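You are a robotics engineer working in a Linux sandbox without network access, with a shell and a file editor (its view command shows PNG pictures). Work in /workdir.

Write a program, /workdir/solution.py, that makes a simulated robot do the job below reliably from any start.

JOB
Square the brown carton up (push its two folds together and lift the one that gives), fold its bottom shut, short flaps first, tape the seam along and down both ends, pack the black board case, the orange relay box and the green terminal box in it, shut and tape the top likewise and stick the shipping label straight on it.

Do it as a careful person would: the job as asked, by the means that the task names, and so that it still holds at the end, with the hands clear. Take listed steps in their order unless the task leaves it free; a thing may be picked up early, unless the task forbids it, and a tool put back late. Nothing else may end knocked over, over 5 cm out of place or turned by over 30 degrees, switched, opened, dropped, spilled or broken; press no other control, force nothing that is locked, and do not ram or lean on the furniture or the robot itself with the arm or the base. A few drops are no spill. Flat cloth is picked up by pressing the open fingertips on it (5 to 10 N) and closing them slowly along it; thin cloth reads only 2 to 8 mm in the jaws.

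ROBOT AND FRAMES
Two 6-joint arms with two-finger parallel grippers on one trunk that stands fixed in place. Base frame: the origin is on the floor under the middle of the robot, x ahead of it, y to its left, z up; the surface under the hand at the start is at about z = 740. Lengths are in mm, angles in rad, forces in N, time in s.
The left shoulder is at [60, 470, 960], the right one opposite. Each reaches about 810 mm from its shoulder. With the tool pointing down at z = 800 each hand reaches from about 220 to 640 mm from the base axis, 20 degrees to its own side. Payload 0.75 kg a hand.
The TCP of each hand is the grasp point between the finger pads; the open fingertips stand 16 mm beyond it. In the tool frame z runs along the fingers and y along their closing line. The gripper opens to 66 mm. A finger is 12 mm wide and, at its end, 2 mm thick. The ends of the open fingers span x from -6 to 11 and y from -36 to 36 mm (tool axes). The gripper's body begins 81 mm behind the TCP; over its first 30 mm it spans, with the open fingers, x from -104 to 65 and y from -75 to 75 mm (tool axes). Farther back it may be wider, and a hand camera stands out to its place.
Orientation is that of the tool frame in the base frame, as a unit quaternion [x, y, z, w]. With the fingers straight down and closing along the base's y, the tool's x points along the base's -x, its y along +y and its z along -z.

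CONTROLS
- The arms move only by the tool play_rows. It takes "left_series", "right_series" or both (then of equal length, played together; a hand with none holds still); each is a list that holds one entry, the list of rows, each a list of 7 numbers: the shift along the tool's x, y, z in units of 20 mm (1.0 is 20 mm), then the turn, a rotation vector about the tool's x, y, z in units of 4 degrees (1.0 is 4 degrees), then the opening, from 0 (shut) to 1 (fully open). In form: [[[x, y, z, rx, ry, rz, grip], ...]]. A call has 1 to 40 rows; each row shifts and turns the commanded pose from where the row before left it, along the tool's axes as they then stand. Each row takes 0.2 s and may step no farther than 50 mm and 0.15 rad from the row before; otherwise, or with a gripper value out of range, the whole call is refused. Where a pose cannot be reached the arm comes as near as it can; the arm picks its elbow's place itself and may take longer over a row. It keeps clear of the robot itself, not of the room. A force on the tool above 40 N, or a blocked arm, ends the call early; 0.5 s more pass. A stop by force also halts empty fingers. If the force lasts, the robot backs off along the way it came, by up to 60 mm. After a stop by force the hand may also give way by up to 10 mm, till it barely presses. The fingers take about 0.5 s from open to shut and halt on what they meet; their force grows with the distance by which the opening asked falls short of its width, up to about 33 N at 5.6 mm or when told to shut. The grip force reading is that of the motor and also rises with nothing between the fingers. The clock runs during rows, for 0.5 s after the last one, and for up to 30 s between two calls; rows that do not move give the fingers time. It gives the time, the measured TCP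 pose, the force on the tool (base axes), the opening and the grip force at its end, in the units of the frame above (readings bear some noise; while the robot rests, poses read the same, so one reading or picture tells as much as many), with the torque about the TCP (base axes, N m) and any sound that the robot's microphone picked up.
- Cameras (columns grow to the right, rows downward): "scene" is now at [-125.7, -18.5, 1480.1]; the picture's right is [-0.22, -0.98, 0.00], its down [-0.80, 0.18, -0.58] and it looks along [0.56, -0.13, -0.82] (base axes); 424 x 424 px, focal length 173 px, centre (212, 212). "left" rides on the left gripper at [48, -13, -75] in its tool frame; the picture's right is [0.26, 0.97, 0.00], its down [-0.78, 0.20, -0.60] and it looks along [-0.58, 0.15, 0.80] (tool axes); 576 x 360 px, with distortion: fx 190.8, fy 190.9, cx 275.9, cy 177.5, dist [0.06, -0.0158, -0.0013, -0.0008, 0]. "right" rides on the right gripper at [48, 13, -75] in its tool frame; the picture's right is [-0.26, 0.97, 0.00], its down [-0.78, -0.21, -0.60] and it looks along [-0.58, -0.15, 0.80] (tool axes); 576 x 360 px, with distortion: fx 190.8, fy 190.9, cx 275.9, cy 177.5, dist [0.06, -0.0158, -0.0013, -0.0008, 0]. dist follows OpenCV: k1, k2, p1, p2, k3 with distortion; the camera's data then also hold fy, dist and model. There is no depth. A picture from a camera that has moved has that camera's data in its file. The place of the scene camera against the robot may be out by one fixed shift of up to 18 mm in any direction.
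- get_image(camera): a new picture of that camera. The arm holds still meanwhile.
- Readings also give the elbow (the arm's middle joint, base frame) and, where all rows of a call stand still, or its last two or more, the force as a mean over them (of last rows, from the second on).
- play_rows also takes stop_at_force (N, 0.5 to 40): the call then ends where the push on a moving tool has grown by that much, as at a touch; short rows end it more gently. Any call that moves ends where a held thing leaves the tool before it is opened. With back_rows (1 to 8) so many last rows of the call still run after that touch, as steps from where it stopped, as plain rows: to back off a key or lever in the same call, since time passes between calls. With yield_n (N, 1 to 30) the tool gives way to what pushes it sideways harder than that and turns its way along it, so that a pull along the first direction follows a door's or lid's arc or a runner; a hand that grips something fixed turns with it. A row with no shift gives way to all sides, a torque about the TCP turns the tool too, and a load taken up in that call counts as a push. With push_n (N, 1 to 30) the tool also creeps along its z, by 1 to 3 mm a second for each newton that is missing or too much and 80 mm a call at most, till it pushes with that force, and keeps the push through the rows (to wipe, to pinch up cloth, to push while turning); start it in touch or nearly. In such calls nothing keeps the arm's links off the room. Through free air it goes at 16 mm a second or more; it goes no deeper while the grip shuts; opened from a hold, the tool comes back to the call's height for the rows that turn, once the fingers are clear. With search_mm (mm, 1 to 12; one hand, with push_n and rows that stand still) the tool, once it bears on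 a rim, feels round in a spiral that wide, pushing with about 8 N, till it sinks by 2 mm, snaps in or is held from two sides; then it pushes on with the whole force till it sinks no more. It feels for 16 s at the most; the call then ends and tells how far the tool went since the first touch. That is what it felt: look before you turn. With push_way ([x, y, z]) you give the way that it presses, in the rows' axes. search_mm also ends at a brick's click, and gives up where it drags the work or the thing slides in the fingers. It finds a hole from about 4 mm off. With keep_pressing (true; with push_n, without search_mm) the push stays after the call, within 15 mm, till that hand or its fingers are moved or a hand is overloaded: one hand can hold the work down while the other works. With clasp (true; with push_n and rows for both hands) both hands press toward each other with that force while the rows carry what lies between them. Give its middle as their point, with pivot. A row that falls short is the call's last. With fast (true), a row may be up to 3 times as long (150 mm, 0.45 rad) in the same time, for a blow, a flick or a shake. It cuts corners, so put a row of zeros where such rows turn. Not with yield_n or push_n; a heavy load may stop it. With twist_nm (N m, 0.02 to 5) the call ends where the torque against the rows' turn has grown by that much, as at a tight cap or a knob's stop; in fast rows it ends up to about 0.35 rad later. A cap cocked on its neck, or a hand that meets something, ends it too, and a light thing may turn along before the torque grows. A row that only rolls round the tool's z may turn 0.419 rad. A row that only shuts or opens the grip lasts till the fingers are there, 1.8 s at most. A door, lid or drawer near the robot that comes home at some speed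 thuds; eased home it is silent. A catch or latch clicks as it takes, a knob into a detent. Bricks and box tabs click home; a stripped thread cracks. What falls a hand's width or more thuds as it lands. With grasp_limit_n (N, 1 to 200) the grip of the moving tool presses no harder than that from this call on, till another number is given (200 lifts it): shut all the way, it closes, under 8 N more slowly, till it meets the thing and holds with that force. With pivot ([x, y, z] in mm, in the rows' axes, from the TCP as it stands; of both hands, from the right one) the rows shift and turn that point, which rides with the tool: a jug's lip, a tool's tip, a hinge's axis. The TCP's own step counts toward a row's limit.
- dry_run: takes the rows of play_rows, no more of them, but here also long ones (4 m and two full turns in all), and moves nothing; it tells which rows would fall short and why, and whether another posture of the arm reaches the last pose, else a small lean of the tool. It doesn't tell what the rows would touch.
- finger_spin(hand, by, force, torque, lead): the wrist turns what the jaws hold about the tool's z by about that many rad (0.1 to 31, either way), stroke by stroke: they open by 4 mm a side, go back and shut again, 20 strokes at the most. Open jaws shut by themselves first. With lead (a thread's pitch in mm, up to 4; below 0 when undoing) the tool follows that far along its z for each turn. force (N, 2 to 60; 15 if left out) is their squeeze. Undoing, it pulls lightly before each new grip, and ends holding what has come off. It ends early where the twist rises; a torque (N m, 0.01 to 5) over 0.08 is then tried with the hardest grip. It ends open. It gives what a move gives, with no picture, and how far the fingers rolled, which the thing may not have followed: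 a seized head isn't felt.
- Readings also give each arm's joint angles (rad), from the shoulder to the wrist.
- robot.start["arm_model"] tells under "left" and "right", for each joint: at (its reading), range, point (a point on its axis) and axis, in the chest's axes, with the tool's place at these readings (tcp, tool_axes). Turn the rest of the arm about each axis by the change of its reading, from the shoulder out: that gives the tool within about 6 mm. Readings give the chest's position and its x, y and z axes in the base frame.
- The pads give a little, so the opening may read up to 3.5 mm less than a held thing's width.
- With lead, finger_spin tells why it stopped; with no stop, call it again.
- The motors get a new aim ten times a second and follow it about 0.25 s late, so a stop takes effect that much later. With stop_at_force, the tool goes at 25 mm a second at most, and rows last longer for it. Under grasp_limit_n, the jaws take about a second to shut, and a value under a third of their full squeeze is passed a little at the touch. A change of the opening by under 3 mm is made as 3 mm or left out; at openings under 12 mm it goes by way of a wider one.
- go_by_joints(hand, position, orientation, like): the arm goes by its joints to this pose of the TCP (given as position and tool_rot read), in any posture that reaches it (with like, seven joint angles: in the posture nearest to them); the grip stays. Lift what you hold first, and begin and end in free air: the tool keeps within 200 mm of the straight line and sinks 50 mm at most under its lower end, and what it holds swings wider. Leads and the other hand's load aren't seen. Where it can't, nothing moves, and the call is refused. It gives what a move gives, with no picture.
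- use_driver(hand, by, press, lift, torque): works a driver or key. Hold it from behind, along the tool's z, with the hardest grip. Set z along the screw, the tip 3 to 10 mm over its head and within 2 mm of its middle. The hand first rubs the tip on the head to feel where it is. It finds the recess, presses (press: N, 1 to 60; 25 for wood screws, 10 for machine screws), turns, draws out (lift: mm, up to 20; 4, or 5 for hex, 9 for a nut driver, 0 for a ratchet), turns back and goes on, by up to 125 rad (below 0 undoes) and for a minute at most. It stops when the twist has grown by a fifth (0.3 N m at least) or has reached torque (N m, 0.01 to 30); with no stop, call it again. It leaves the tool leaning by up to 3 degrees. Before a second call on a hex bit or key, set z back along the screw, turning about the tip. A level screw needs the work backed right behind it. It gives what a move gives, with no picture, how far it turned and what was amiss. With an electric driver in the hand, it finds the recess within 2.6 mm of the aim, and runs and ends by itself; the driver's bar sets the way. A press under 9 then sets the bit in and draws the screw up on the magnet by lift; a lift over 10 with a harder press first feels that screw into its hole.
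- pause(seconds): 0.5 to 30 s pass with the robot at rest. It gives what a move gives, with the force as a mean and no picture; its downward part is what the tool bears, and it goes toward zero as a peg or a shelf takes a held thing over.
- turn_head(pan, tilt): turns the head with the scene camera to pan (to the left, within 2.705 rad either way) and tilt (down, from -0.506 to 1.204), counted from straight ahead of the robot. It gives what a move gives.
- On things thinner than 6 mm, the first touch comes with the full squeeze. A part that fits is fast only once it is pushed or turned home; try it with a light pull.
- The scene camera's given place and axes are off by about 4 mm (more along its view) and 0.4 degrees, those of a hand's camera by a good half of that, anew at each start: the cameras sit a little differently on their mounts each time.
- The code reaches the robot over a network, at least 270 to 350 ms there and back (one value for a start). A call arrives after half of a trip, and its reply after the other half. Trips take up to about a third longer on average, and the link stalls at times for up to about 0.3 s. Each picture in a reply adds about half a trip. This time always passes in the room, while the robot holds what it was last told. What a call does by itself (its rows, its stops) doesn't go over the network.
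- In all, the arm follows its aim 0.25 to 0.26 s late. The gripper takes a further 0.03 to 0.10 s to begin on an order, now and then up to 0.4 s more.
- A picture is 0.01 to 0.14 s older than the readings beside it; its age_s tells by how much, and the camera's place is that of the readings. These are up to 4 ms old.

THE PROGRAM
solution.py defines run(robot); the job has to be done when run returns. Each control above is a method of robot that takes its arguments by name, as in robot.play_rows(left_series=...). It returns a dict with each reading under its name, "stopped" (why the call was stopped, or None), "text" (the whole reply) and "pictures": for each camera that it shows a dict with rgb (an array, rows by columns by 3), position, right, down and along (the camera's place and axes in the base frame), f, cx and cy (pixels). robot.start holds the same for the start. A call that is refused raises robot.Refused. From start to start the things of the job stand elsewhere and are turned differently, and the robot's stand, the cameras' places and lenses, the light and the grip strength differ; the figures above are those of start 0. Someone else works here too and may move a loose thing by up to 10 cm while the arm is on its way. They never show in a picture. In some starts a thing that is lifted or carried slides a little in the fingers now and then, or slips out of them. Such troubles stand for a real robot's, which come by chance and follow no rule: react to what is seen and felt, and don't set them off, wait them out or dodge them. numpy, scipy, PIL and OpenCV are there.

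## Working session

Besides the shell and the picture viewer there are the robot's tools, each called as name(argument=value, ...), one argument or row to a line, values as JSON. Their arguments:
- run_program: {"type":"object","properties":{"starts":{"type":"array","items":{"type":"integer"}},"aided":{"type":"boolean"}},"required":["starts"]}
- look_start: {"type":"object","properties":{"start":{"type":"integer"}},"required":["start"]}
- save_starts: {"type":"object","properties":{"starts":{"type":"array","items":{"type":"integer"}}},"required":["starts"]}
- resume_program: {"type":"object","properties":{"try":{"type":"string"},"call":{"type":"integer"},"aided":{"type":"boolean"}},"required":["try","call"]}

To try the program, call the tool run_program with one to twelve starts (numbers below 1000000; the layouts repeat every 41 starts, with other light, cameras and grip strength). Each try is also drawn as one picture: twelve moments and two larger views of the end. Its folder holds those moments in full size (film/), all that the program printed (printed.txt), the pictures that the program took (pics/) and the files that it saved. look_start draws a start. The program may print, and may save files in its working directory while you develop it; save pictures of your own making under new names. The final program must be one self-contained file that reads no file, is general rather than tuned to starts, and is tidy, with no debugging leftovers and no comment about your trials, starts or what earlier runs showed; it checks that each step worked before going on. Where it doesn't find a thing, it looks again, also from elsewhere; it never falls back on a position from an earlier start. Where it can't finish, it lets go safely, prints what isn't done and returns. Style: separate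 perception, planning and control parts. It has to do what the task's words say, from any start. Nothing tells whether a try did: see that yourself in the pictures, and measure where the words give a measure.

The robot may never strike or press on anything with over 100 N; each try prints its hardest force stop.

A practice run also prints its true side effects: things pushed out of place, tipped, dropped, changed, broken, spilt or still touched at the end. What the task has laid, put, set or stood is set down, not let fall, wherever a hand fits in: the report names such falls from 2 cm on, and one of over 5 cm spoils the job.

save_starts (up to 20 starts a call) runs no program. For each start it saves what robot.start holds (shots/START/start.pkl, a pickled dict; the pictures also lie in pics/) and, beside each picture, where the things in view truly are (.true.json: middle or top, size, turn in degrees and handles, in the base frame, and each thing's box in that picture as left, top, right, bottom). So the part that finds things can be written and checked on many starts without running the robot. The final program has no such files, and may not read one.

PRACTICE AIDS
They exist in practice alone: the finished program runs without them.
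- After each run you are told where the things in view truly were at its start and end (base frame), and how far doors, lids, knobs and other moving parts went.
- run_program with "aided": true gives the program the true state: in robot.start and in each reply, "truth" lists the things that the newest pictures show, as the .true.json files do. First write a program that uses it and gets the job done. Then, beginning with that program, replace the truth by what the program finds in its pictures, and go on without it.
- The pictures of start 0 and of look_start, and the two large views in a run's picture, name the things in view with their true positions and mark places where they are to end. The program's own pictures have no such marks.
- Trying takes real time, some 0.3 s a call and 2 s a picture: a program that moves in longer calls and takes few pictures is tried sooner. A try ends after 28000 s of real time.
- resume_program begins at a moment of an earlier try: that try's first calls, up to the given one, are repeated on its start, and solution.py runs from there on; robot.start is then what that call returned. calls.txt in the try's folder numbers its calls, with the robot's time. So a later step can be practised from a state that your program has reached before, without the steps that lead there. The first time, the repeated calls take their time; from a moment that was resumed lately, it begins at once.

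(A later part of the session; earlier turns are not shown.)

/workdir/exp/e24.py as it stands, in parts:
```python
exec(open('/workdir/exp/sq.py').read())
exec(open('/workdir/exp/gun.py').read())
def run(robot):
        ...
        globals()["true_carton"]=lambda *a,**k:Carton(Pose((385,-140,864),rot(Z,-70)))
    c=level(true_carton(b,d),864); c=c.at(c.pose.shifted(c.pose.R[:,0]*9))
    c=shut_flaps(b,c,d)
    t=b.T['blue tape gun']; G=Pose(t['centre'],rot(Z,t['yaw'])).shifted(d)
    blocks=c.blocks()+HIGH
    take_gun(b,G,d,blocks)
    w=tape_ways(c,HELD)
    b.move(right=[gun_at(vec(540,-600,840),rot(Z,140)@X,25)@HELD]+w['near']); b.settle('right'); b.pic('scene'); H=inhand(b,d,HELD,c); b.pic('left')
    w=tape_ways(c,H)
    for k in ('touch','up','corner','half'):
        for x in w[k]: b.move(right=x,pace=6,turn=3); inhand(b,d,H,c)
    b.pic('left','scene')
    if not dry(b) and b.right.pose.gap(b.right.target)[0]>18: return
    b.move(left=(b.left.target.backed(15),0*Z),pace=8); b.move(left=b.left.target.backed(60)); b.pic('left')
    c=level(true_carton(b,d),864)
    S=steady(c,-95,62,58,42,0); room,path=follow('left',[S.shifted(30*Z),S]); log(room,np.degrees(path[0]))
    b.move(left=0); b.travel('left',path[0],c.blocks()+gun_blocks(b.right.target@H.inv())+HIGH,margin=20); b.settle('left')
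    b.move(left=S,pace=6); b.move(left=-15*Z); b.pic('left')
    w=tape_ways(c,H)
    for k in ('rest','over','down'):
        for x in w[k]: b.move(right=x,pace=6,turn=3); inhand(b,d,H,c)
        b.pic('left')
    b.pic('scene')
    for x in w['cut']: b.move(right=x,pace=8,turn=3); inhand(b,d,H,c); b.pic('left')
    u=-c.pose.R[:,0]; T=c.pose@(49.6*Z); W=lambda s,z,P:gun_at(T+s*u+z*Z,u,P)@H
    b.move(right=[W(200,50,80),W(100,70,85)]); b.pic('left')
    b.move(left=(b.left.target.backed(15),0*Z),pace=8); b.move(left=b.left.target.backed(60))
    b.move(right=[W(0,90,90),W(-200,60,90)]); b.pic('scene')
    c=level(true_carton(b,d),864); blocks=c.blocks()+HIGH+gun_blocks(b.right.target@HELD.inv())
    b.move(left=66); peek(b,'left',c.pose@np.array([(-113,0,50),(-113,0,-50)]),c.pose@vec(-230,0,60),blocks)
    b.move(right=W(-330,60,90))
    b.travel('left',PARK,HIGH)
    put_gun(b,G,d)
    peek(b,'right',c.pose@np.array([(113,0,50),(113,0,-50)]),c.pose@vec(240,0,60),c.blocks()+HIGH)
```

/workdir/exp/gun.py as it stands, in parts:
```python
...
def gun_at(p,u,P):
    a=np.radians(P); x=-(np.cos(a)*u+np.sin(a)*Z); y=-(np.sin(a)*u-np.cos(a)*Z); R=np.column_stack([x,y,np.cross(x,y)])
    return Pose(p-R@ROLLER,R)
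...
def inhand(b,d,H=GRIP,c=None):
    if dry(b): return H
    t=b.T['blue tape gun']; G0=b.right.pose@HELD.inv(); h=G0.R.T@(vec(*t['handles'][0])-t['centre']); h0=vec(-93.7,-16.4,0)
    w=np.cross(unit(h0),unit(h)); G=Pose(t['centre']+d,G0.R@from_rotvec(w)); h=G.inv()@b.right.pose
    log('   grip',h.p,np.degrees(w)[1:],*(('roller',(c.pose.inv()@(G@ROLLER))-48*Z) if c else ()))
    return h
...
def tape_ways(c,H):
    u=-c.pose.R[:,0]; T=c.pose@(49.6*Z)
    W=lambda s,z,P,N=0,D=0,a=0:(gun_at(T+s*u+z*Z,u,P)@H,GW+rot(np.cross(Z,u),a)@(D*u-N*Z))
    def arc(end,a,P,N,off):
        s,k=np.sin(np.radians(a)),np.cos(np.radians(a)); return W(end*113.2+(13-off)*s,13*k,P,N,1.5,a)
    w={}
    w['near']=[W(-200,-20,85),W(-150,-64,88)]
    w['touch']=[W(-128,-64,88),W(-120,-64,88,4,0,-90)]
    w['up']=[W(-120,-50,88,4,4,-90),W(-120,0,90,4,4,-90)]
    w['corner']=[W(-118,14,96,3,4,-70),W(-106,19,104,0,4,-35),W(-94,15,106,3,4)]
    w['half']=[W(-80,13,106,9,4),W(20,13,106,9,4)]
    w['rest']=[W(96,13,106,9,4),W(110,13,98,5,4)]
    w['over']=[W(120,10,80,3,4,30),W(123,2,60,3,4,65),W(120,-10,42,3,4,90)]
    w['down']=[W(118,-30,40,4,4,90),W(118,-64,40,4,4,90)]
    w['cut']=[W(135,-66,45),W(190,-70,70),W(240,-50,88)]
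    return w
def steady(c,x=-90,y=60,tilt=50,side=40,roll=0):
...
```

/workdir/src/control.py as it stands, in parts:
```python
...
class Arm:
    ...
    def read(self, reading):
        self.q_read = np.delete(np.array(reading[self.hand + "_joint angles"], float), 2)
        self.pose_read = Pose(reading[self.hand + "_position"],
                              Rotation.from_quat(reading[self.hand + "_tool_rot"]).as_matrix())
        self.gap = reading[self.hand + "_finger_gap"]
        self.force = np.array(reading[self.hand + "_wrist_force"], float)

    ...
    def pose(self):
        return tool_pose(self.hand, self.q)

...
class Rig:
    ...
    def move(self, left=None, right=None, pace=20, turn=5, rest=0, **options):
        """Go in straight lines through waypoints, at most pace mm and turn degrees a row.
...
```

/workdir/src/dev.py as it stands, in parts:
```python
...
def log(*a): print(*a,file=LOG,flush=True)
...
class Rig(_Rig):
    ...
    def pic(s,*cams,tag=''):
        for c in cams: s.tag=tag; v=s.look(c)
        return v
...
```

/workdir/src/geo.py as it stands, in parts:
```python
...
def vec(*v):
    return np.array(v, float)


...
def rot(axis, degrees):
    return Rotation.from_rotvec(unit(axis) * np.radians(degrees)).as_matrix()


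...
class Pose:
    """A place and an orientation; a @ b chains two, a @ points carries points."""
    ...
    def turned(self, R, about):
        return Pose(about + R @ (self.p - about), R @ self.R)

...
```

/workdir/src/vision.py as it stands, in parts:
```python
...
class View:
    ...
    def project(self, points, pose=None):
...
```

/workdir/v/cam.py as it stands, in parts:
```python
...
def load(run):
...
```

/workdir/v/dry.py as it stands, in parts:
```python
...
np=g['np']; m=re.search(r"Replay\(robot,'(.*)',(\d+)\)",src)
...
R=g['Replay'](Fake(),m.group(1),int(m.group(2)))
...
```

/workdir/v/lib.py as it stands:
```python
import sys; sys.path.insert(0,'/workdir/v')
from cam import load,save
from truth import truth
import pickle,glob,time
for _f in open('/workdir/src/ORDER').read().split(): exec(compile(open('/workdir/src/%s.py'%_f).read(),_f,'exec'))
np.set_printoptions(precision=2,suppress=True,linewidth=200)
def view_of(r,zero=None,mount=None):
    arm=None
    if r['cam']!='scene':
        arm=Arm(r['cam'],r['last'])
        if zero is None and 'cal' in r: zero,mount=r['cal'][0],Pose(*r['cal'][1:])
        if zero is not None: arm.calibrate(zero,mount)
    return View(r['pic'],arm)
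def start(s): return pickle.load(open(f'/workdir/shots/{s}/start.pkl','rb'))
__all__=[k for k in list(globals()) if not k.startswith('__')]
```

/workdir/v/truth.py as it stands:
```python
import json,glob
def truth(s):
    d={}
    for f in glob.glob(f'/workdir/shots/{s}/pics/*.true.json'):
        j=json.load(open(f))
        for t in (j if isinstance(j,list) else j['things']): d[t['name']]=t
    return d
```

```bash
cd /workdir; ./lg 93 | awk '/^ grip/{printf " %s",$0;next}{printf "\n%s",$0}' | sed 's/grip//; s/roller//; s/|gun ([-0-9 ]*) y[-0-9]* t[0-9]*//'
```

```text
21:47:26
runs/040_start17
#93 R(456 -288 1047) e(-0 1 -3)1 F(2 2 -13) g21.8 |carton (325 -172 864) y-71 t90    [-57.6 -17.1 -8.7] [2.6 0.5]  [128.2 -1.3 -64.8]
#94 R(451 -277 1049) e(-2 4 -0)2 F(-4 -8 -2) g21.8    [-58.2 -16.9 -9. ] [3.2 1.8]  [128.9 -0.3 -64.3]
#95 R(451 -275 1065) e(-3 6 1)2 F(3 -1 -13) g21.8    [-58.6 -16.7 -8.6] [4. 2.2]  [127.9 3.3 -49.5]
#96 R(453 -280 1117) e(-3 8 5)2 F(3 1 -10) g21.8    [-58.9 -17.1 -9.5] [4.8 2.5]  [126. 7.2 2.9]
#97 R(458 -293 1124) e(-4 12 2)2 F(2 4 -10) g21.8    [-59.2 -16.1 -9.5] [4.7 2. ]  [109.8 6.3 14.3]
#98 R(464 -308 1119) e(-2 11 2)2 F(9 6 -5) g21.8    [-58.5 -16.4 -9.8] [4.7 1.5]  [100.3 5.5 18.9]
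#99 R(462 -304 1109) e(-3 10 -1)2 F(-0 -1 2) g21.8    [-58.4 -16.3 -9.6] [5.5 1.6]  [85. 6.8 13.4]
#100 R(458 -290 1104) e(-3 10 -4)3 F(-0 -3 3) g21.8 heard: rip    [-58.7 -16.7 -9.9] [3.9 0.7]  [63.3 1.3 12.2]
#101 R(423 -200 1104) e(-4 6 -4)2 F(-3 -6 -0) g21.8 heard: rip, rip, rip    [-58.1 -16.2 -8.7] [ 3.6 -0.5]  [-34.3 -1. 13.6]
#102 pic left 
#103 pic scene 
#104 L(367 -81 941) e(1 0 0)0 F(8 -11 -4) |carton (319 -165 864) y-73 t90 
#105 L(352 -42 984) e(-1 -1 0)0 F(6 -12 -2) 
#106 pic left 
carton [ 390.7 -142.8 864. ] [ -0. 0. -73.2] 87.7 [90.3 90. 90.3 90. ] [-2.2 -0. 0.9 0. ]
0.3623622115432843 [ 38. 47.5 53. 59.5 73.7 -92.3]
#107 L(351 -41 984) e(-1 -0 0)0 F(6 -9 -2) 
#108 L(426 -27 959) e(-0 -1 1)1 F(-14 11 -0) 
#109 L(427 -26 930) e(1 -1 1)0 F(3 -2 4) 
#110 L(427 -28 928) e(1 -3 -1)1 F(0 1 16) 
#111 pic left 
#112 R(392 -123 1105) e(-8 7 -3)1 F(-2 -9 2) g21.8 |carton (317 -164 865) y-73 t90 heard: rip, rip    [-57.8 -17. -7. ] [ 2.5 -0.1]  [-107.8 -5.9 12.8]
#113 R(378 -83 1112) e(-10 9 -7)2 F(-1 -6 -4) g21.8    [-57.5 -17.4 -6.3] [ 1.7 -0.5]  [-120.9 -12.1 8.5]
#114 pic left 
#115 R(357 -17 1116) e(-10 6 -9)1 F(-2 -11 -5) g21.8    [-57. -17.7 -4.7] [ 1.5 -0. ]  [-128.9 -11.3 3.9]
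#116 R(345 45 1096) e(-1 -0 -8)2 F(-2 -11 -4) g21.8    [-58.2 -17.4 -4.9] [1.5 0.1]  [-125.9 -4.7 -5.4]
#117 R(331 93 1055) e(0 -2 -6)3 F(-3 -13 -3) g21.8    [-57.6 -17.8 -3.7] [ 1.7 -0.3]  [-126.5 -1.1 -20.2]
#118 pic left 
#119 R(331 96 1032) e(1 -2 -5)3 F(-1 1 -0) g21.8 |carton (317 -166 864) y-73 t90    [-57.4 -18.3 -4.4] [ 0.9 -1.2]  [-126.6 -4.2 -41. ]
#120 R(330 96 997) e(0 -2 -6)3 F(-1 -2 -0) g21.8    [-57.8 -17.6 -4.3] [ 0.8 -0.9]  [-125.5 -4.2 -75.4]
#121 pic left 
#122 pic scene 
#123 R(326 102 1005) e(-4 0 -7)1 F(0 5 -10) g21.8    [-57.8 -17.5 -4.4] [ 0.9 -1. ]  [-140.5 -6. -73.7]
#124 pic left 
#125 R(332 78 1037) e(-5 0 -5)1 F(2 18 -8) g21.8 heard: snap    [-57.1 -17.1 -4.2] [ 1.2 -1.5]  [-199.4 -6.3 -73.4]
#126 pic left 
#127 R(336 66 1059) e(-4 1 -4)1 F(3 9 -8) g21.8    [-58.1 -16.4 -4.3] [ 2.2 -0.4]  [-242.8 -2.7 -52.4]
#128 pic left 
#129 R(376 -56 1181) e(-2 3 -3)1 F(4 14 -3) g21.8 
#130 pic left 
#131 L(432 -16 939) e(-0 -2 2)0 F(16 -12 -3) 
#132 L(455 31 970) e(1 -1 1)1 F(17 -10 -3) 
#133 R(473 -361 1171) e(4 2 -2)1 F(9 5 -3) g21.8 
#134 pic scene 
carton [ 389.7 -143.8 864. ] [ -0. 0. -73.2] 87.7 [89.9 89.7 90. 89.7] [-2.1 -0. 1.1 0. ]
#135 L(454 32 970) e(0 -0 2)0 F(18 -10 -2) 
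#136 L(365 19 887) e(1 -1 1)0 F(9 -10 -4) FT=-1 
#137 pic left 
#138 R(511 -486 1171) e(4 1 -1)1 F(-8 2 -5) g21.8 
#139 L(322 493 1264) e(-2 -3 -3)1 F(1 0 -5) 
#140 R(401 -588 807) e(3 3 -2)2 F(-6 6 -0) g21.8 
#141 R(397 -591 807) e(-1 0 -2)0 F(8 -7 -12) g21.8 
#142 R(398 -591 810) e(0 0 1)0 F(8 -7 -12) g21.8    [-55.4 -17.6 -7.9] [5.2 0.4]
#143 R(399 -593 791) e(1 -2 2)2 F(-6 4 3) g21.8 
#144 R(395 -554 766) e(1 0 2)3 F(8 -1 -8) g21.8    [-55.5 -17.4 -9.1] [1.9 0.5]
#145 R(395 -553 766) e(1 0 2)2 F(8 -3 -5) g43.9  
#146 R(395 -562 836) e(0 -1 2)2 F(2 -0 -7) g43.9 
#147 R(425 -304 886) e(-4 -2 4)2 F(-2 0 2) g43.9 
#148 pic right 
```

```bash
cd /workdir; python3 v/show.py last 3 0.75 -11 -10 -9 -8 -7 -6 -4 -2 -1; ./lg 0 | grep -c . >/dev/null
```

```text
last 29
```

View /workdir/v/a.png

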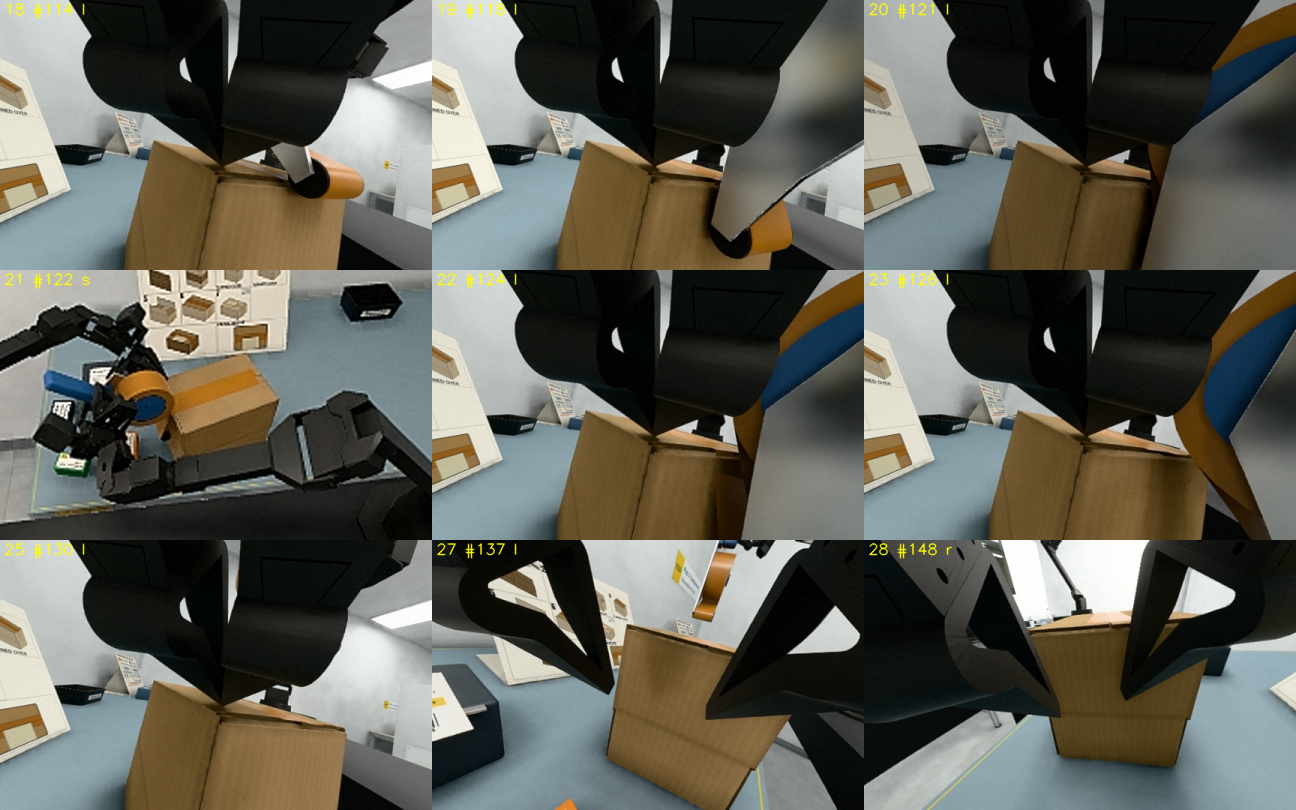

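```bash
cd /workdir; cat > lgg <<'E'
#!/bin/bash
/workdir/lg $1 $2 | awk '/^ grip/{printf " %s",$0;next}{printf "\n%s",$0}' | sed 's/grip//; s/roller//; s/|gun ([-0-9 ]*) y[-0-9]* t[0-9]*//; s/ g21.8//' | grep -v ' pic '
E
chmod +x lgg; ./lgg 103 036 | head -48; ./lgg 116 035 | head -40
```

```text
21:47:55
runs/036_start17
#103 R(385 -296 1034) e(-0 0 -1)1 F(2 2 -3)    [-57.2 -16.7 -9. ] [3.9 0.4]  [146.1 -47.8 -78.3]
#104 R(381 -276 1033) e(-0 -1 -1)0 F(-2 -7 -2) 
#105 R(379 -267 1034) e(-2 3 -0)2 F(-3 -7 -4)    [-56.6 -16.3 -8.7] [4.2 0.7]  [125.5 -48.3 -78. ]
27.7 [-0.23, -0.24, 0.0]
#106 R(379 -266 1052) e(-2 4 -2)2 F(2 0 -12)    [-57.4 -16.2 -8.7] [4.4 0.6]  [124.6 -48.6 -61. ]
#107 R(379 -265 1072) e(-2 4 -3)2 F(1 1 -12)    [-57.1 -16.7 -8.8] [4.5 0.6]  [124.6 -48.5 -41. ]
#108 R(378 -264 1091) e(-2 6 -3)2 F(2 1 -12)    [-57.1 -17.4 -8.5] [4.3 1.1]  [126.5 -48.9 -21.4]
#109 R(386 -295 1093) e(0 1 -1)0 F(5 9 -6)    [-57.2 -16.2 -8.6] [4.6 1.6]  [150.4 -45.2 -19.3]
#110 R(393 -335 1094) e(0 1 -1)0 F(6 8 -5)    [-57.4 -16.2 -9.3] [4.7 0.9]  [188. -45.5 -18.8]
#112 R(402 -384 1094) e(1 1 -1)1 F(7 6 -5)    [-57.1 -16.4 -10.8] [4.8 1.3]  [238.6 -46. -18.8]
#114 R(433 -289 1035) e(0 -0 1)1 F(-4 -6 -1)    [-57.6 -16.4 -9.3] [4.9 1.4]  [149.9 4.3 -77.9]
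#115 R(429 -268 1034) e(-0 -1 -0)1 F(-4 -6 -2) 
#116 R(424 -244 1034) e(-2 4 -1)4 F(-3 -11 -2) g22.1    [-57.5 -16.6 -8.3] [5.2 4.1]  [129.6 2.6 -79.4]
28.4 [-0.66, 0.11, 0.27]
#117 R(423 -243 1050) e(-2 5 -5)4 F(2 -2 -12) g22.1    [-57.1 -15.6 -9.2] [6.6 4.3]  [128.1 5.1 -63.5]
#118 R(423 -241 1069) e(-3 7 -5)4 F(1 -2 -13) g22.1    [-57. -16.9 -9.2] [6.7 4.4]  [128.7 5.1 -43.6]
#119 R(423 -242 1091) e(-2 6 -3)4 F(4 -0 -11) g22.1    [-57.8 -16. -8.8] [7.1 4.4]  [128.5 7.9 -22.5]
#120 R(433 -287 1092) e(0 1 -2)0 F(6 8 -6) heard: rip    [-59. -16.2 -9.3] [6.9 1.9]  [151.4 10. -22.4]
#121 R(440 -327 1093) e(1 1 -2)1 F(7 7 -6)    [-58. -16. -10.1] [7.7 1.8]  [190.2 11.7 -21.2]
#123 R(449 -377 1093) e(1 0 -2)1 F(8 6 -5) heard: snap    [-58.3 -15.3 -10.7] [7.5 2.4]  [242.3 10.7 -21.5]
#125 R(480 -281 1034) e(0 -1 -0)1 F(-6 -5 -1) 
#126 R(480 -278 1035) e(-0 2 0)0 F(7 6 -10) 
#127 R(479 -281 1031) e(-1 -1 -4)1 F(4 3 -10) 
#128 R(481 -279 1037) e(1 1 3)1 F(2 1 -10)    [-58.9 -17. -10. ] [7.4 2.1]  [153.7 61.9 -77.5]
#129 R(477 -259 1038) e(1 1 4)1 F(-4 -5 -1) 
#130 R(467 -217 1038) e(-4 9 3)5 F(-4 -10 -1) g23.5    [-60.4 -16.8 -8.8] [8.1 9. ]  [131.2 61.9 -76.4]
28.1 [-0.64, 0.28, 0.04]
#131 R(467 -216 1053) e(-4 10 -1)5 F(1 -3 -13) g23.5    [-59.9 -16.3 -8.8] [8.1 9.3]  [130. 61.7 -60.4]
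#132 R(467 -216 1072) e(-4 10 -2)5 F(2 -2 -12) g23.5    [-59.9 -16.2 -8.7] [8.1 9.1]  [129.3 61.7 -41.4]
#133 R(467 -215 1093) e(-4 11 -2)5 F(2 -2 -13) g23.5    [-60.6 -16.7 -8.8] [8. 9.]  [129.3 61.8 -21.4]
#134 R(481 -279 1097) e(1 1 2)1 F(8 8 -7)    [-61.4 -16.1 -10.3] [9. 2.7]  [155.1 67.9 -20.6]
#135 R(488 -319 1096) e(1 1 1)1 F(8 7 -6)    [-61.3 -15.7 -10.8] [9.1 2.4]  [194.1 67. -21.5]
#137 R(497 -368 1096) e(2 1 1)1 F(9 4 -6)    [-61.1 -15.8 -11.6] [9.3 2.1]  [242.3 66.8 -21.1]
#139 R(395 -595 807) e(-2 -3 -2)1 F(-6 6 1) 
#140 R(398 -591 807) e(-0 1 -2)1 F(8 -9 -12) 
#141 R(397 -590 809) e(-0 1 -0)1 F(8 -7 -12)    [-57.9 -17.6 -8.9] [11.4 0.6]
#142 R(399 -593 792) e(1 -1 3)3 F(-7 4 5) 
#143 R(393 -552 764) e(-1 2 -0)2 F(7 -1 -7)    [-57.9 -16.9 -9.1] [1.5 0.7]
#144 R(394 -552 765) e(-1 2 1)1 F(6 -2 -6) g43.9  
#145 R(395 -561 834) e(-0 0 1)1 F(1 1 -7) g43.9 |carton (322 -140 864) y-80 t90 
#146 R(413 -288 884) e(-2 0 2)1 F(1 1 2) g43.9 

21:47:55
runs/035_start17
#117 R(420 -224 1104) e(-3 8 -6)2 F(4 4 2) heard: rip, rip    [-57.5 -16.2 -8.1] [ 2.9 -0.1]  [ 8.1 -7.3 13.8]
#118 R(416 -197 1104) e(-2 6 -6)2 F(-2 -8 3) heard: rip    [-57.2 -16.9 -7.3] [ 2.6 -0.3]  [-19.2 -5.3 13.9]
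#119 L(376 -58 939) e(-1 -0 -2)1 F(7 -11 -4) FT=-1 |carton (317 -136 864) y-81 t90 
#120 L(369 -17 983) e(-0 -1 -1)0 F(9 -10 -2) 
#122 L(518 -14 984) e(-1 -1 -1)0 F(-10 9 -1) 
#124 R(408 -154 1105) e(-2 4 -6)1 F(-2 -8 3) BT=1 heard: rip, rip    [-57.4 -17.1 -6.9] [ 2. -0.6]  [-63. -7. 14.]
#125 R(395 -101 1103) e(-6 8 -7)3 F(-1 -7 1) |carton (314 -113 881) y-81 t90 heard: rip    [-57. -16.3 -6. ] [ 2.8 -0.4]  [-121.4 -7.3 14.7]
#127 L(506 -4 958) e(4 2 6)9 F(2 -1 3) 
#128 L(503 -6 952) e(1 -1 -0)1 F(2 -1 3) 
#130 R(370 104 1074) e(6 -10 -3)3 F(-4 -20 -5) |carton (316 -144 864) y-81 t90 heard: rip 
#131 R(370 109 1074) e(7 -5 -3)2 F(-2 -15 -4)    [-56.4 -17.8 -3.6] [ 2.4 -0.9]  [-129.1 3. -6.1]
#133 R(370 108 1047) e(6 -4 -10)2 F(2 11 -3)    [-55.8 -18.3 -3.5] [ 2.4 -0.6]  [-126.1 2.4 -30.3]
#134 R(370 108 1029) e(6 -5 -8)2 F(1 3 -1)    [-55.2 -17.7 -4.3] [ 2.5 -0.5]  [-126. 1.5 -48.1]
#135 R(369 108 1010) e(5 -4 -7)2 F(-1 -7 -1)    [-55.3 -18.7 -3.2] [ 2.4 -1. ]  [-127.1 1.4 -67.6]
#137 R(368 105 988) e(0 15 -47)7 F(-2 -13 -3) |carton (317 -153 864) y-82 t90 heard: snap stopped in row 3 (right hand): the force on the tool passed its limit    [-56.5 -17.2 -2.9] [ 2.4 -0.5]  [-129.6 -2. -94.2]
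#139 R(368 102 980) e(-5 40 -68)15 F(-3 -14 -2) stopped in row 4 (right hand): the force on the tool passed its limit    [-56.1 -17.9 -3. ] [ 2.2 -0. ]  [-131.2 -4.4 -104.4]
#141 R(367 99 965) e(-10 66 -89)24 F(-3 -16 -2) |carton (318 -157 864) y-82 t90 stopped in row 3 (right hand): the force on the tool passed its limit    [-55.3 -17.4 -3.6] [ 2.3 -0.4]  [-134. -8.2 -121.8]
#143 R(366 95 956) e(-8 43 -98)21 F(-3 -13 -2) stopped in row 4 (right hand): the force on the tool passed its limit    [-56. -17.2 -4.2] [ 2.3 -0.6]  [-138. -11.5 -135.6]
[ 79.2 58.9 50.6 88.2 -77.9 -106.5]
#146 R(348 98 959) e(-95 453 -211)37 F(-2 -7 -2) stopped in row 4 (right hand): the force on the tool passed its limit 
carton [ 392.8 -147.3 864. ] [ -0. 0. -82.] 87.7 [90.2 89.9 90.2 89.9] [-0.3 -0. 1. 0. ]
#148 L(457 58 939) e(1 -1 4)1 F(13 -7 -6) 
#150 R(349 84 923) e(-117 567 -246)40 F(-2 -10 1) |carton (321 -185 864) y-81 t90 stopped in row 3 (right hand): the force on the tool passed its limit 
#151 L(442 -108 1038) e(2 -2 -10)1 F(-11 17 -5) 
#153 L(388 449 1262) e(64 -48 -5)29 F(7 -0 6) 
#154 L(326 490 1260) e(2 -7 -7)1 F(4 2 4) 
#155 R(402 -573 816) e(4 18 7)15 F(-5 5 1) |carton (608 -775 864) y-47 t90 
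#156 R(400 -583 802) e(2 8 -7)2 F(-6 5 -1) 
#157 R(396 -590 808) e(-2 1 -1)0 F(8 -7 -12) 
#158 R(398 -593 809) e(0 -1 0)0 F(1 -1 -11)    [-53.4 -17.4 -7.6] [4.2 0.5]
#159 R(399 -593 793) e(1 -2 4)1 F(-6 5 2) 
#160 R(401 -552 770) e(6 2 6)3 F(6 -1 -8)    [-53.6 -16.3 -8.2] [2.6 1.1]
#161 R(401 -553 772) e(6 1 7)2 F(4 -2 -7) g43.9  
#162 R(400 -562 841) e(5 -2 7)2 F(1 0 -6) g43.9 
#163 R(416 -310 895) e(5 -1 14)3 F(-6 -1 0) g43.9 
```

```bash
cd /workdir; for r in 033 034 035 036; do python3 v/show.py $r 1 0.55 -1 >/dev/null; cp v/a.png /tmp/$r.png; done; python3 -c "
import cv2,numpy as np
cv2.imwrite('v/a.png',np.hstack([cv2.imread('/tmp/%s.png'%r) for r in ('033','034','035','036')]))"; ./lgg 102 034 | head -14;  ./lgg 102 035 | head -12; grep -n "W(-12[58]" runs/03[45]*/solution.py | cut -c1-200
```

```text
21:48:08
runs/034_start17
#103 R(438 -318 1047) e(0 -0 -2)0 F(0 1 -10)    [-57.8 -17.1 -9.7] [3.9 0.6]  [128.6 -0.1 -55.3]
#104 R(436 -312 1049) e(-1 2 0)2 F(-6 -6 -4)    [-57. -16.3 -9.5] [4.3 1.1]  [128.8 0. -54.6]
#107 R(437 -310 1075) e(-1 4 -4)2 F(2 -0 -12)    [-57.1 -17.3 -9.4] [4.2 1.3]  [129. -1.8 -29.2]
#108 R(436 -310 1099) e(-1 4 -4)2 F(2 1 -11)    [-56.4 -16.6 -9.7] [4.7 1.5]  [129.2 -0.6 -4.3]
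#110 R(432 -264 1117) e(5 -10 -6)4 F(-3 -10 -1) g22.1 heard: rip    [-58.3 -17. -8.6] [4.1 4. ]  [126.1 0.8 4.1]
#112 R(417 -183 1123) e(3 -4 -4)4 F(-2 -8 2) g24.5     [-58.7 -16.7 -7.5] [ 5. 12.]  [107.1 4.8 14.7]
#114 R(404 -117 1120) e(1 -1 -6)1 F(-3 -8 0) g23.8 heard: rip, rip    [-58.7 -17. -6.8] [ 3.2 10.2]  [48.1 -2.4 14.4]
#117 R(420 -224 1104) e(-3 8 -6)2 F(4 4 2) heard: rip, rip    [-57.5 -16.2 -8.1] [ 2.9 -0.1]  [ 8.1 -7.3 13.8]
#118 R(416 -197 1104) e(-2 6 -6)2 F(-2 -8 3) heard: rip    [-57.2 -16.9 -7.3] [ 2.6 -0.3]  [-19.2 -5.3 13.9]
#119 L(376 -58 939) e(-1 -0 -2)1 F(7 -11 -4) FT=-1 |carton (317 -136 864) y-81 t90 
#120 L(369 -17 983) e(-0 -1 -1)0 F(9 -10 -2) 

21:48:08
runs/035_start17
#103 R(438 -318 1047) e(0 -0 -2)0 F(0 1 -10)    [-57.8 -17.1 -9.7] [3.9 0.6]  [128.6 -0.1 -55.3]
#104 R(436 -312 1049) e(-1 2 0)2 F(-6 -6 -4)    [-57. -16.3 -9.5] [4.3 1.1]  [128.8 0. -54.6]
#107 R(437 -310 1075) e(-1 4 -4)2 F(2 -0 -12)    [-57.1 -17.3 -9.4] [4.2 1.3]  [129. -1.8 -29.2]
#108 R(436 -310 1099) e(-1 4 -4)2 F(2 1 -11)    [-56.4 -16.6 -9.7] [4.7 1.5]  [129.2 -0.6 -4.3]
#110 R(432 -264 1117) e(5 -10 -6)4 F(-3 -10 -1) g22.1 heard: rip    [-58.3 -17. -8.6] [4.1 4. ]  [126.1 0.8 4.1]
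#112 R(417 -183 1123) e(3 -4 -4)4 F(-2 -8 2) g24.5     [-58.7 -16.7 -7.5] [ 5. 12.]  [107.1 4.8 14.7]
#114 R(404 -117 1120) e(1 -1 -6)1 F(-3 -8 0) g23.8 heard: rip, rip    [-58.7 -17. -6.8] [ 3.2 10.2]  [48.1 -2.4 14.4]
#117 R(420 -224 1104) e(-3 8 -6)2 F(4 4 2) heard: rip, rip    [-57.5 -16.2 -8.1] [ 2.9 -0.1]  [ 8.1 -7.3 13.8]
#118 R(416 -197 1104) e(-2 6 -6)2 F(-2 -8 3) heard: rip    [-57.2 -16.9 -7.3] [ 2.6 -0.3]  [-19.2 -5.3 13.9]
runs/034_start17/solution.py:939:    b.move(right=W(-128,-55,100,H),pace=5); inhand(b,d,H,c)
runs/034_start17/solution.py:940:    b.move(right=(W(-125,-55,100,H),GW+3*u),pace=5,rest=2); inhand(b,d,H,c); b.pic('left','scene')
runs/034_start17/solution.py:941:    b.move(right=W(-125,-25,100,H),pace=5); inhand(b,d,H,c)
runs/034_start17/solution.py:942:    b.move(right=W(-125,0,100,H),pace=5); inhand(b,d,H,c); b.pic('scene')
runs/035_start17/solution.py:939:    b.move(right=W(-128,-55,100,H),pace=5); inhand(b,d,H,c)
runs/035_start17/solution.py:940:    b.move(right=(W(-125,-55,100,H),GW+3*u),pace=5,rest=2); inhand(b,d,H,c); b.pic('left','scene')
runs/035_start17/solution.py:941:    b.move(right=W(-125,-25,100,H),pace=5); inhand(b,d,H,c)
runs/035_start17/solution.py:942:    b.move(right=W(-125,0,100,H),pace=5); inhand(b,d,H,c); b.pic('scene')
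```

View /workdir/v/a.png

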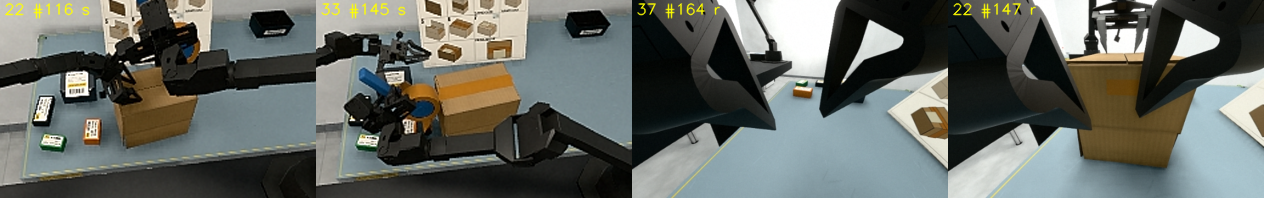

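```bash
cd /workdir/v; cat > t13.py <<'E'
from lib import *
rec=load('036'); ims=[]
for r in rec:
    if r['tag']=='head':
        v=view_of(r); t=[t for t in r['truth'] if t['name']=='blue tape gun'][0]; p=pickle.load(open('/workdir/cal/376_181_1002_330_-126_1050.pkl','rb')); 
        if p[0]<400: p=pickle.load(open('/workdir/cal/333_115_978_367_-198_986.pkl','rb'))
        G=Pose(vec(*t['centre'])+vec(p[0]-425,p[1]+135,0),rot(Z,t['yaw']))
        for z in (-26,27):
            x,y=np.meshgrid(np.arange(-60,200,.5),np.arange(80,-90,-.5)); uv=v.project(G@np.stack([x,y,0*x+z],-1)).astype(np.float32)
            im=cv2.remap(np.asarray(r['pic']['rgb']),uv[...,0],uv[...,1],cv2.INTER_CUBIC).copy()
            for X_ in range(-50,200,50):
                for Y_ in range(-50,80,50): cv2.drawMarker(im,(int((X_+60)*2),int((80-Y_)*2)),(255,0,255),0,8)
            ims.append(im)
cv2.imwrite('a.png',np.vstack([np.hstack(ims[i:i+2]) for i in range(0,len(ims),2)])[:,:,::-1])
E
timeout 100 python3 t13.py
```

```text
(no output)
```

View /workdir/v/a.png

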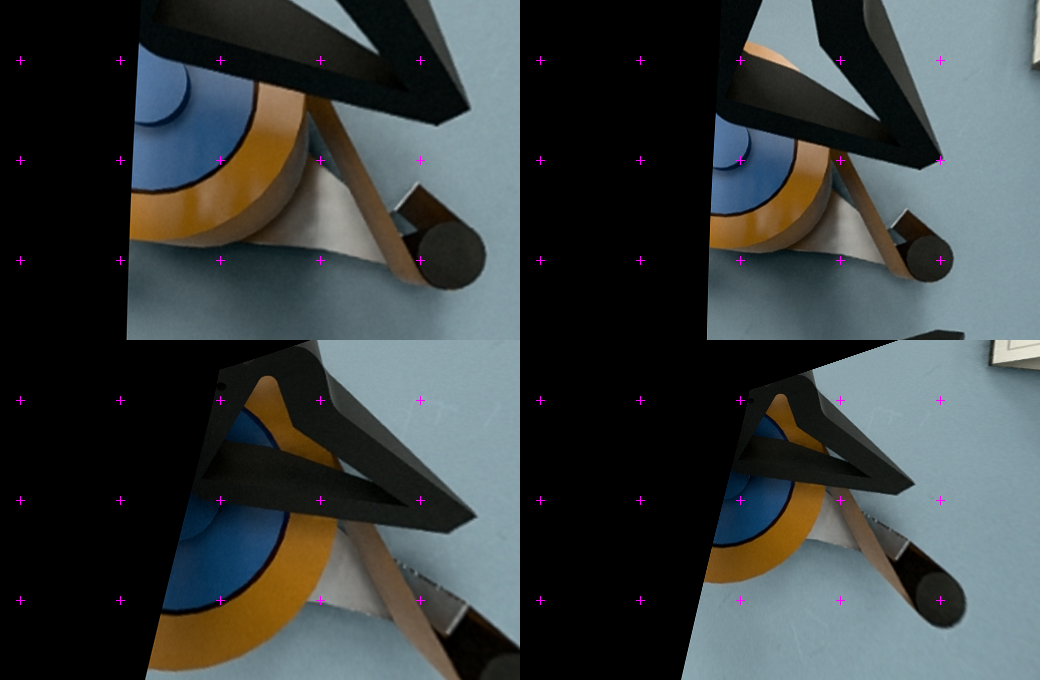

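```bash
cd /workdir; python3 - <<'E'
s=open('exp/gun.py').read()
a=s.index("    w['touch']"); b=s.index("    return w")
s=s[:a]+"""    w['touch']=[W(-128,-60,92),W(-104,-60,92,6,0,-90)]
    w['up']=[W(-104,-48,92,6,2,-90),W(-104,-4,94,6,2,-90)]
    w['corner']=[W(-104,6,98,5,2,-70),W(-102,12,104,5,2,-35),W(-98,13,106,7,3)]
    w['half']=[W(-80,13,106,9,4),W(20,13,106,9,4)]
    w['rest']=[W(96,13,106,9,4),W(106,12,98,8,4)]
    w['over']=[W(111,8,78,7,3,25),W(113,2,55,6,3,55),W(114,-8,34,6,3,85)]
    w['down']=[W(114,-25,30,6,3,90),W(114,-52,30,6,3,90)]
    w['cut']=[W(135,-60,38),W(190,-66,70),W(240,-50,88)]
"""+s[b:]
open('exp/gun.py','w').write(s)
s=open('exp/e24.py').read()
s=s.replace("    w=tape_ways(c,H)\n    for k in ('touch'","""    u=-c.pose.R[:,0]; T=c.pose@(49.6*Z); W=lambda s,z,P:gun_at(T+s*u+z*Z,u,P)@H
    for off in (6,11,16,21):
        log('off',off); b.move(right=[(W(-140,-56,92),GW),(W(-126+off,-56,92),GW+4*u)],pace=6); b.move(right=W(-126+off,-26,92),pace=5); inhand(b,d,H,c); log(b.last['right_ft_torque'])
        b.move(right=(W(-190,-26,92),GW),pace=8)
        if 'rip' in b.last['text']: b.move(right=W(-250,-26,92),pace=8); break
    b.move(right=W(-150,-60,92)); H=inhand(b,d,H,c)
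    w=tape_ways(c,H)
    for k in ('touch'""")
s=s.replace("for x in w[k]: b.move(right=x,pace=6,turn=3); inhand(b,d,H,c)\n        b.pic('left')","for x in w[k]: b.move(right=x,pace=6,turn=3); inhand(b,d,H,c); log(b.last['right_ft_torque'])\n        b.pic('left')")
open('exp/e25.py','w').write(s)
E
./mk exp/e25.py 039_start17 92; timeout 250 python3 v/dry.py | tail -3
```

```text
21:50:16
carton [ 395.8 -146.6  864. ] [ -0.    0.  -70.7] 87.7 [90.3 90.  90.3 90. ] [-3.5 -0.   0.9  0. ]

#159 pic right 
```

resume_program(
  try="039_start17",
  call=92,
  aided=true,
)

```text
start 17: the program ran to its end; ended at 279 s after 24 calls; force stops 0; side effects: sp carton back bottom is still touched; sp carton front bottom is still touched; sp gun is still touched; picture: runs/041_start17/film.png
truly, at the start (base frame, mm): brown carton middle [425.0, -135.0, 742.0], turned -90.0 degrees; black board case middle [479.0, 236.0, 753.0], turned 173.0 degrees; brown carton inside top [383.0, -135.0, 818.0], turned -90.0 degrees; orange relay box middle [367.0, 69.0, 757.0], turned 174.0 degrees; green terminal box middle [341.0, 196.0, 755.0], turned 75.0 degrees; shipping label middle [535.0, 110.0, 815.0], turned -90.0 degrees; brown carton back bottom flap middle [339.0, -285.0, 751.0], turned to 0.0 degrees (shut 90.0, open 0.0); brown carton front bottom flap middle [339.0, -135.0, 742.0], turned to 0.0 degrees (shut 90.0, open 0.0); brown carton back wall middle [425.0, -285.0, 751.0], turned to 178.0 degrees (shut 90.0, open 0.0); brown carton left bottom flap middle [343.0, -100.0, 748.0], turned to 0.0 degrees (shut 90.0, open 0.0); brown carton left wall middle [425.0, -100.0, 748.0], turned to 2.0 degrees (shut 90.0, open 0.0); brown carton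 back top flap middle [511.0, -285.0, 751.0], turned to 0.0 degrees (shut 90.0, open 0.0); brown carton front top flap middle [511.0, -135.0, 742.0], turned to 0.0 degrees (shut 90.0, open 0.0); brown carton left top flap middle [507.0, -100.0, 748.0], turned to 0.0 degrees (shut 90.0, open 0.0); label feeder middle [561.0, 110.0, 777.0], turned -90.0 degrees; blue tape gun middle [449.0, -533.0, 769.0], turned 5.0 degrees
truly, at the end (base frame, mm): brown carton middle [326.0, -171.0, 864.0], turned -71.0 degrees; black board case middle [479.0, 236.0, 753.0], turned 173.0 degrees; brown carton inside top [398.0, -146.0, 906.0], turned -71.0 degrees; orange relay box middle [367.0, 69.0, 757.0], turned 174.0 degrees; green terminal box middle [341.0, 196.0, 755.0], turned 75.0 degrees; shipping label middle [535.0, 110.0, 815.0], turned -90.0 degrees; brown carton left bottom flap middle [374.0, -80.0, 908.0], turned to 90.0 degrees (shut 90.0, open 0.0); brown carton front bottom flap middle [362.0, -159.0, 912.0], turned to 90.3 degrees (shut 90.0, open 0.0); brown carton back bottom flap middle [437.0, -138.0, 912.0], turned to 90.3 degrees (shut 90.0, open 0.0); brown carton left wall middle [362.0, -43.0, 864.0], turned to 87.8 degrees (shut 90.0, open 0.0); blue tape gun middle [444.0, -267.0, 1042.0], turned -70.0 degrees; brown carton back wall middle [473.0, -126.0, 864.0], turned to 92.2 degrees (shut 90.0, open 0.0); brown carton left top flap middle [362.0, -43.0, 781.0], turned to 0.0 degrees (shut 90.0, open 0.0); brown carton front top flap middle [324.0, -172.0, 778.0], turned to -4.0 degrees (shut 90.0, open 0.0); brown carton right wall middle [437.0, -254.0, 864.0], turned to 87.8 degrees (shut 90.0, open 0.0); label feeder middle [561.0, 110.0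, 777.0], turned -90.0 degrees
truly, parts that move: brown carton back bottom flap turns from 90 (shut) to 0 (open) degrees: 0 at the start, 0 to 90.3 on the way, 90.3 at the end; brown carton front bottom flap turns from 90 (shut) to 0 (open) degrees: 0 at the start, 0 to 90.3 on the way, 90.3 at the end; brown carton back wall turns from 90 (shut) to 0 (open) degrees: 178 at the start, 92.2 to 178 on the way, 92.2 at the end; brown carton left bottom flap turns from 90 (shut) to 0 (open) degrees: 0 at the start, 0 to 90 on the way, 90 at the end; brown carton left wall turns from 90 (shut) to 0 (open) degrees: 2 at the start, 2 to 87.8 on the way, 87.8 at the end; brown carton back top flap turns from 90 (shut) to 0 (open) degrees: 0 at the start, 0 to 0 on the way, 0 at the end; brown carton front top flap turns from 90 (shut) to 0 (open) degrees: 0 at the start, -4 to 0 on the way, -4 at the end; brown carton left top flap turns from 90 (shut) to 0 (open) degrees: 0 at the start, 0 to 0 on the way, 0 at the end
```

```bash
cd /workdir; ./lgg 93 | head -75 | cut -c1-150;  python3 v/show.py last 4 0.55 -11 -10 -9 -8 -7 -4 -2 -1
```

```text
21:52:02
runs/041_start17
#93 R(456 -289 1054) e(-2 5 -1)3 F(-6 -7 -2) |carton (325 -172 864) y-71 t90 
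#94 R(456 -288 1082) e(-2 7 -3)2 F(3 -0 -12)    [-58.4 -16.8 -9.1] [4.7 2.4]  [128.1 4.1 -30.9]
[-0.29, -0.31, -0.12]
#95 R(481 -358 1084) e(-0 2 -1)1 F(2 1 -7) 
off 11
#96 R(454 -286 1055) e(-2 4 0)3 F(-5 -8 -2) 
#97 R(454 -283 1082) e(-2 6 -3)3 F(3 -0 -12)    [-59.1 -16.6 -9.2] [5.5 2.8]  [128.7 5.5 -32. ]
[-0.44, -0.36, -0.04]
#98 R(481 -359 1084) e(0 1 -1)1 F(4 2 -4) 
off 16
#99 R(453 -283 1056) e(-2 1 1)4 F(-4 -8 -2) 
#100 R(453 -281 1082) e(-1 4 -3)4 F(4 -1 -12)    [-59.1 -16.7 -9.8] [6.8 3.1]  [128. 9.6 -32.3]
[-0.51, -0.38, -0.07]
#101 R(481 -359 1084) e(-0 2 -1)1 F(4 1 -5) 
off 21
#102 R(452 -279 1055) e(-1 1 0)4 F(-5 -10 -1) g22.1 
#103 R(451 -276 1081) e(-2 4 -4)4 F(4 -1 -12) g22.1    [-59.4 -15.9 -10.3] [8. 4.7]  [128.6 12.6 -34.4]
[-0.57, -0.38, -0.07]
#104 R(480 -358 1085) e(-1 2 -0)1 F(2 1 -5) 
#105 R(467 -321 1051) e(-1 1 0)0 F(0 -2 2)    [-60.6 -15.7 -10.2] [8.1 2.3]  [153.5 17.1 -62.4]
#106 R(461 -301 1051) e(-1 1 -2)1 F(2 2 -12)    [-60.2 -15.5 -9.9] [8.5 2.5]  [130. -0.9 -61.1]
#107 R(451 -273 1054) e(-3 6 0)5 F(-5 -9 -3) g22.4    [-61.3 -15.9 -10.3] [9.5 6.6]  [128.4 1.1 -62.9]
#108 R(451 -271 1065) e(-3 8 -1)5 F(2 -0 -13) g22.8    [-61.5 -14.8 -10.5] [9.9 7.5]  [128.4 2. -52.3]
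#109 R(453 -277 1108) e(-4 9 -1)5 F(3 1 -10) g22.8 heard: rip    [-62.7 -14.8 -10.1] [10.2 8.4]  [130.1 3. -10.7]
#110 R(458 -289 1114) e(-3 10 -1)5 F(4 2 -7) g22.8    [-62.3 -15.5 -10.4] [10.2 8.3]  [129.8 3.8 -3. ]
#111 R(466 -309 1109) e(-2 7 -4)5 F(8 4 -3) g22.8    [-61.7 -14.4 -11. ] [10.4 8.3]  [128.8 2.8 -3.6]
#112 R(467 -315 1104) e(-1 4 -7)5 F(4 1 -3) g22.8    [-61.8 -14.4 -10.8] [10.9 8.2]  [128.2 2.7 -6.5]
#113 R(462 -299 1101) e(-0 2 -10)6 F(-5 -6 -1) g24.1  heard: rip    [-63.7 -14.7 -10.8] [11. 11.5]  [126.9 1.7 -14.9]
#114 R(441 -225 1099) e(12 -18 -12)12 F(1 -18 -6) g31.3  heard: rip    [-66.5 -17.3 -10.3] [ 9.6 25.9]  [126.4 0.4 -19.5]
last 16
```

View /workdir/v/a.png

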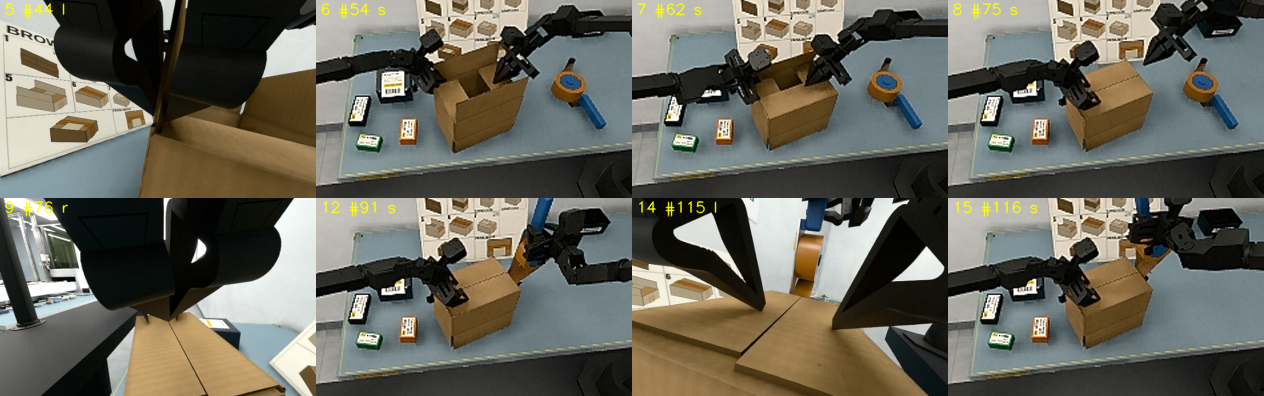

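```bash
cd /workdir; cat >> exp/gun.py <<'E'
def roller_at(c,H,s,z,P,F=(0,0),lead=0):
    """F: push along u and up"""
    u=-c.pose.R[:,0]; T=c.pose@(49.6*Z); p=gun_at(T+s*u+z*Z,u,P)@H
    return p.turned(rot(np.cross(Z,u),-lead),p.p),GW+F[0]*u+F[1]*Z
def tape_first(b,c,d,H,lead=15):
    W=lambda *a:roller_at(c,H,*a)
    def go(*w,pace=6):
        b.move(right=list(w),pace=pace,turn=3); inhand(b,d,H,c)
    go(W(-128,-58,88),W(-127,-58,88,(4,0),lead)); go(W(-127,-50,88,(4,2),lead),W(-127,-25,88,(4,2),lead)); go(W(-127,0,88,(4,2),lead))
    go(W(-130,0,88),W(-134,22,97),W(-107,22,106)); H=inhand(b,d,H,c)
    go(W(-107,13,106,(0,-3),-2),W(-106,13,106,(2,-9),-3),W(-95,13,106,(4,-9))); go(W(20,13,106,(4,-9)))
    return H
def tape_rest(b,c,d,H):
    W=lambda *a:roller_at(c,H,*a)
    def go(*w,pace=6):
        b.move(right=list(w),pace=pace,turn=3); inhand(b,d,H,c)
    go(W(104,13,106,(4,-9))); go(W(106,20,100),W(125,20,70),W(136,5,40),W(136,-4,30)); H=inhand(b,d,H,c); b.pic('left')
    go(W(126,-4,30),W(124,-4,30,(-7,0),-5)); go(W(124,-12,30,(-7,-3),-3),W(124,-30,30,(-7,-3),-3)); go(W(124,-52,30,(-7,-3),-3)); b.pic('left')
    go(W(135,-55,35)); go(W(190,-60,70),W(240,-50,88),pace=8); b.pic('left')
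    return H
E
python3 - <<'E'
s=open('exp/e24.py').read()
a=s.index("    w=tape_ways(c,H)\n    for k in ('touch'"); b=s.index("    b.pic('left','scene')")
s=s[:a]+"    H=tape_first(b,c,d,H)\n"+s[b:]
a=s.index("    w=tape_ways(c,H)\n    for k in ('rest'"); b=s.index("    u=-c.pose.R[:,0]; T=")
s=s[:a]+"    H=tape_rest(b,c,d,H)\n"+s[b:]
open('exp/e26.py','w').write(s)
E
./mk exp/e26.py 039_start17 92; timeout 250 python3 v/dry.py | tail -3
```

```text
21:53:01
carton [ 395.8 -146.6  864. ] [ -0.    0.  -70.7] 87.7 [90.3 90.  90.3 90. ] [-3.5 -0.   0.9  0. ]

#137 pic right 
```

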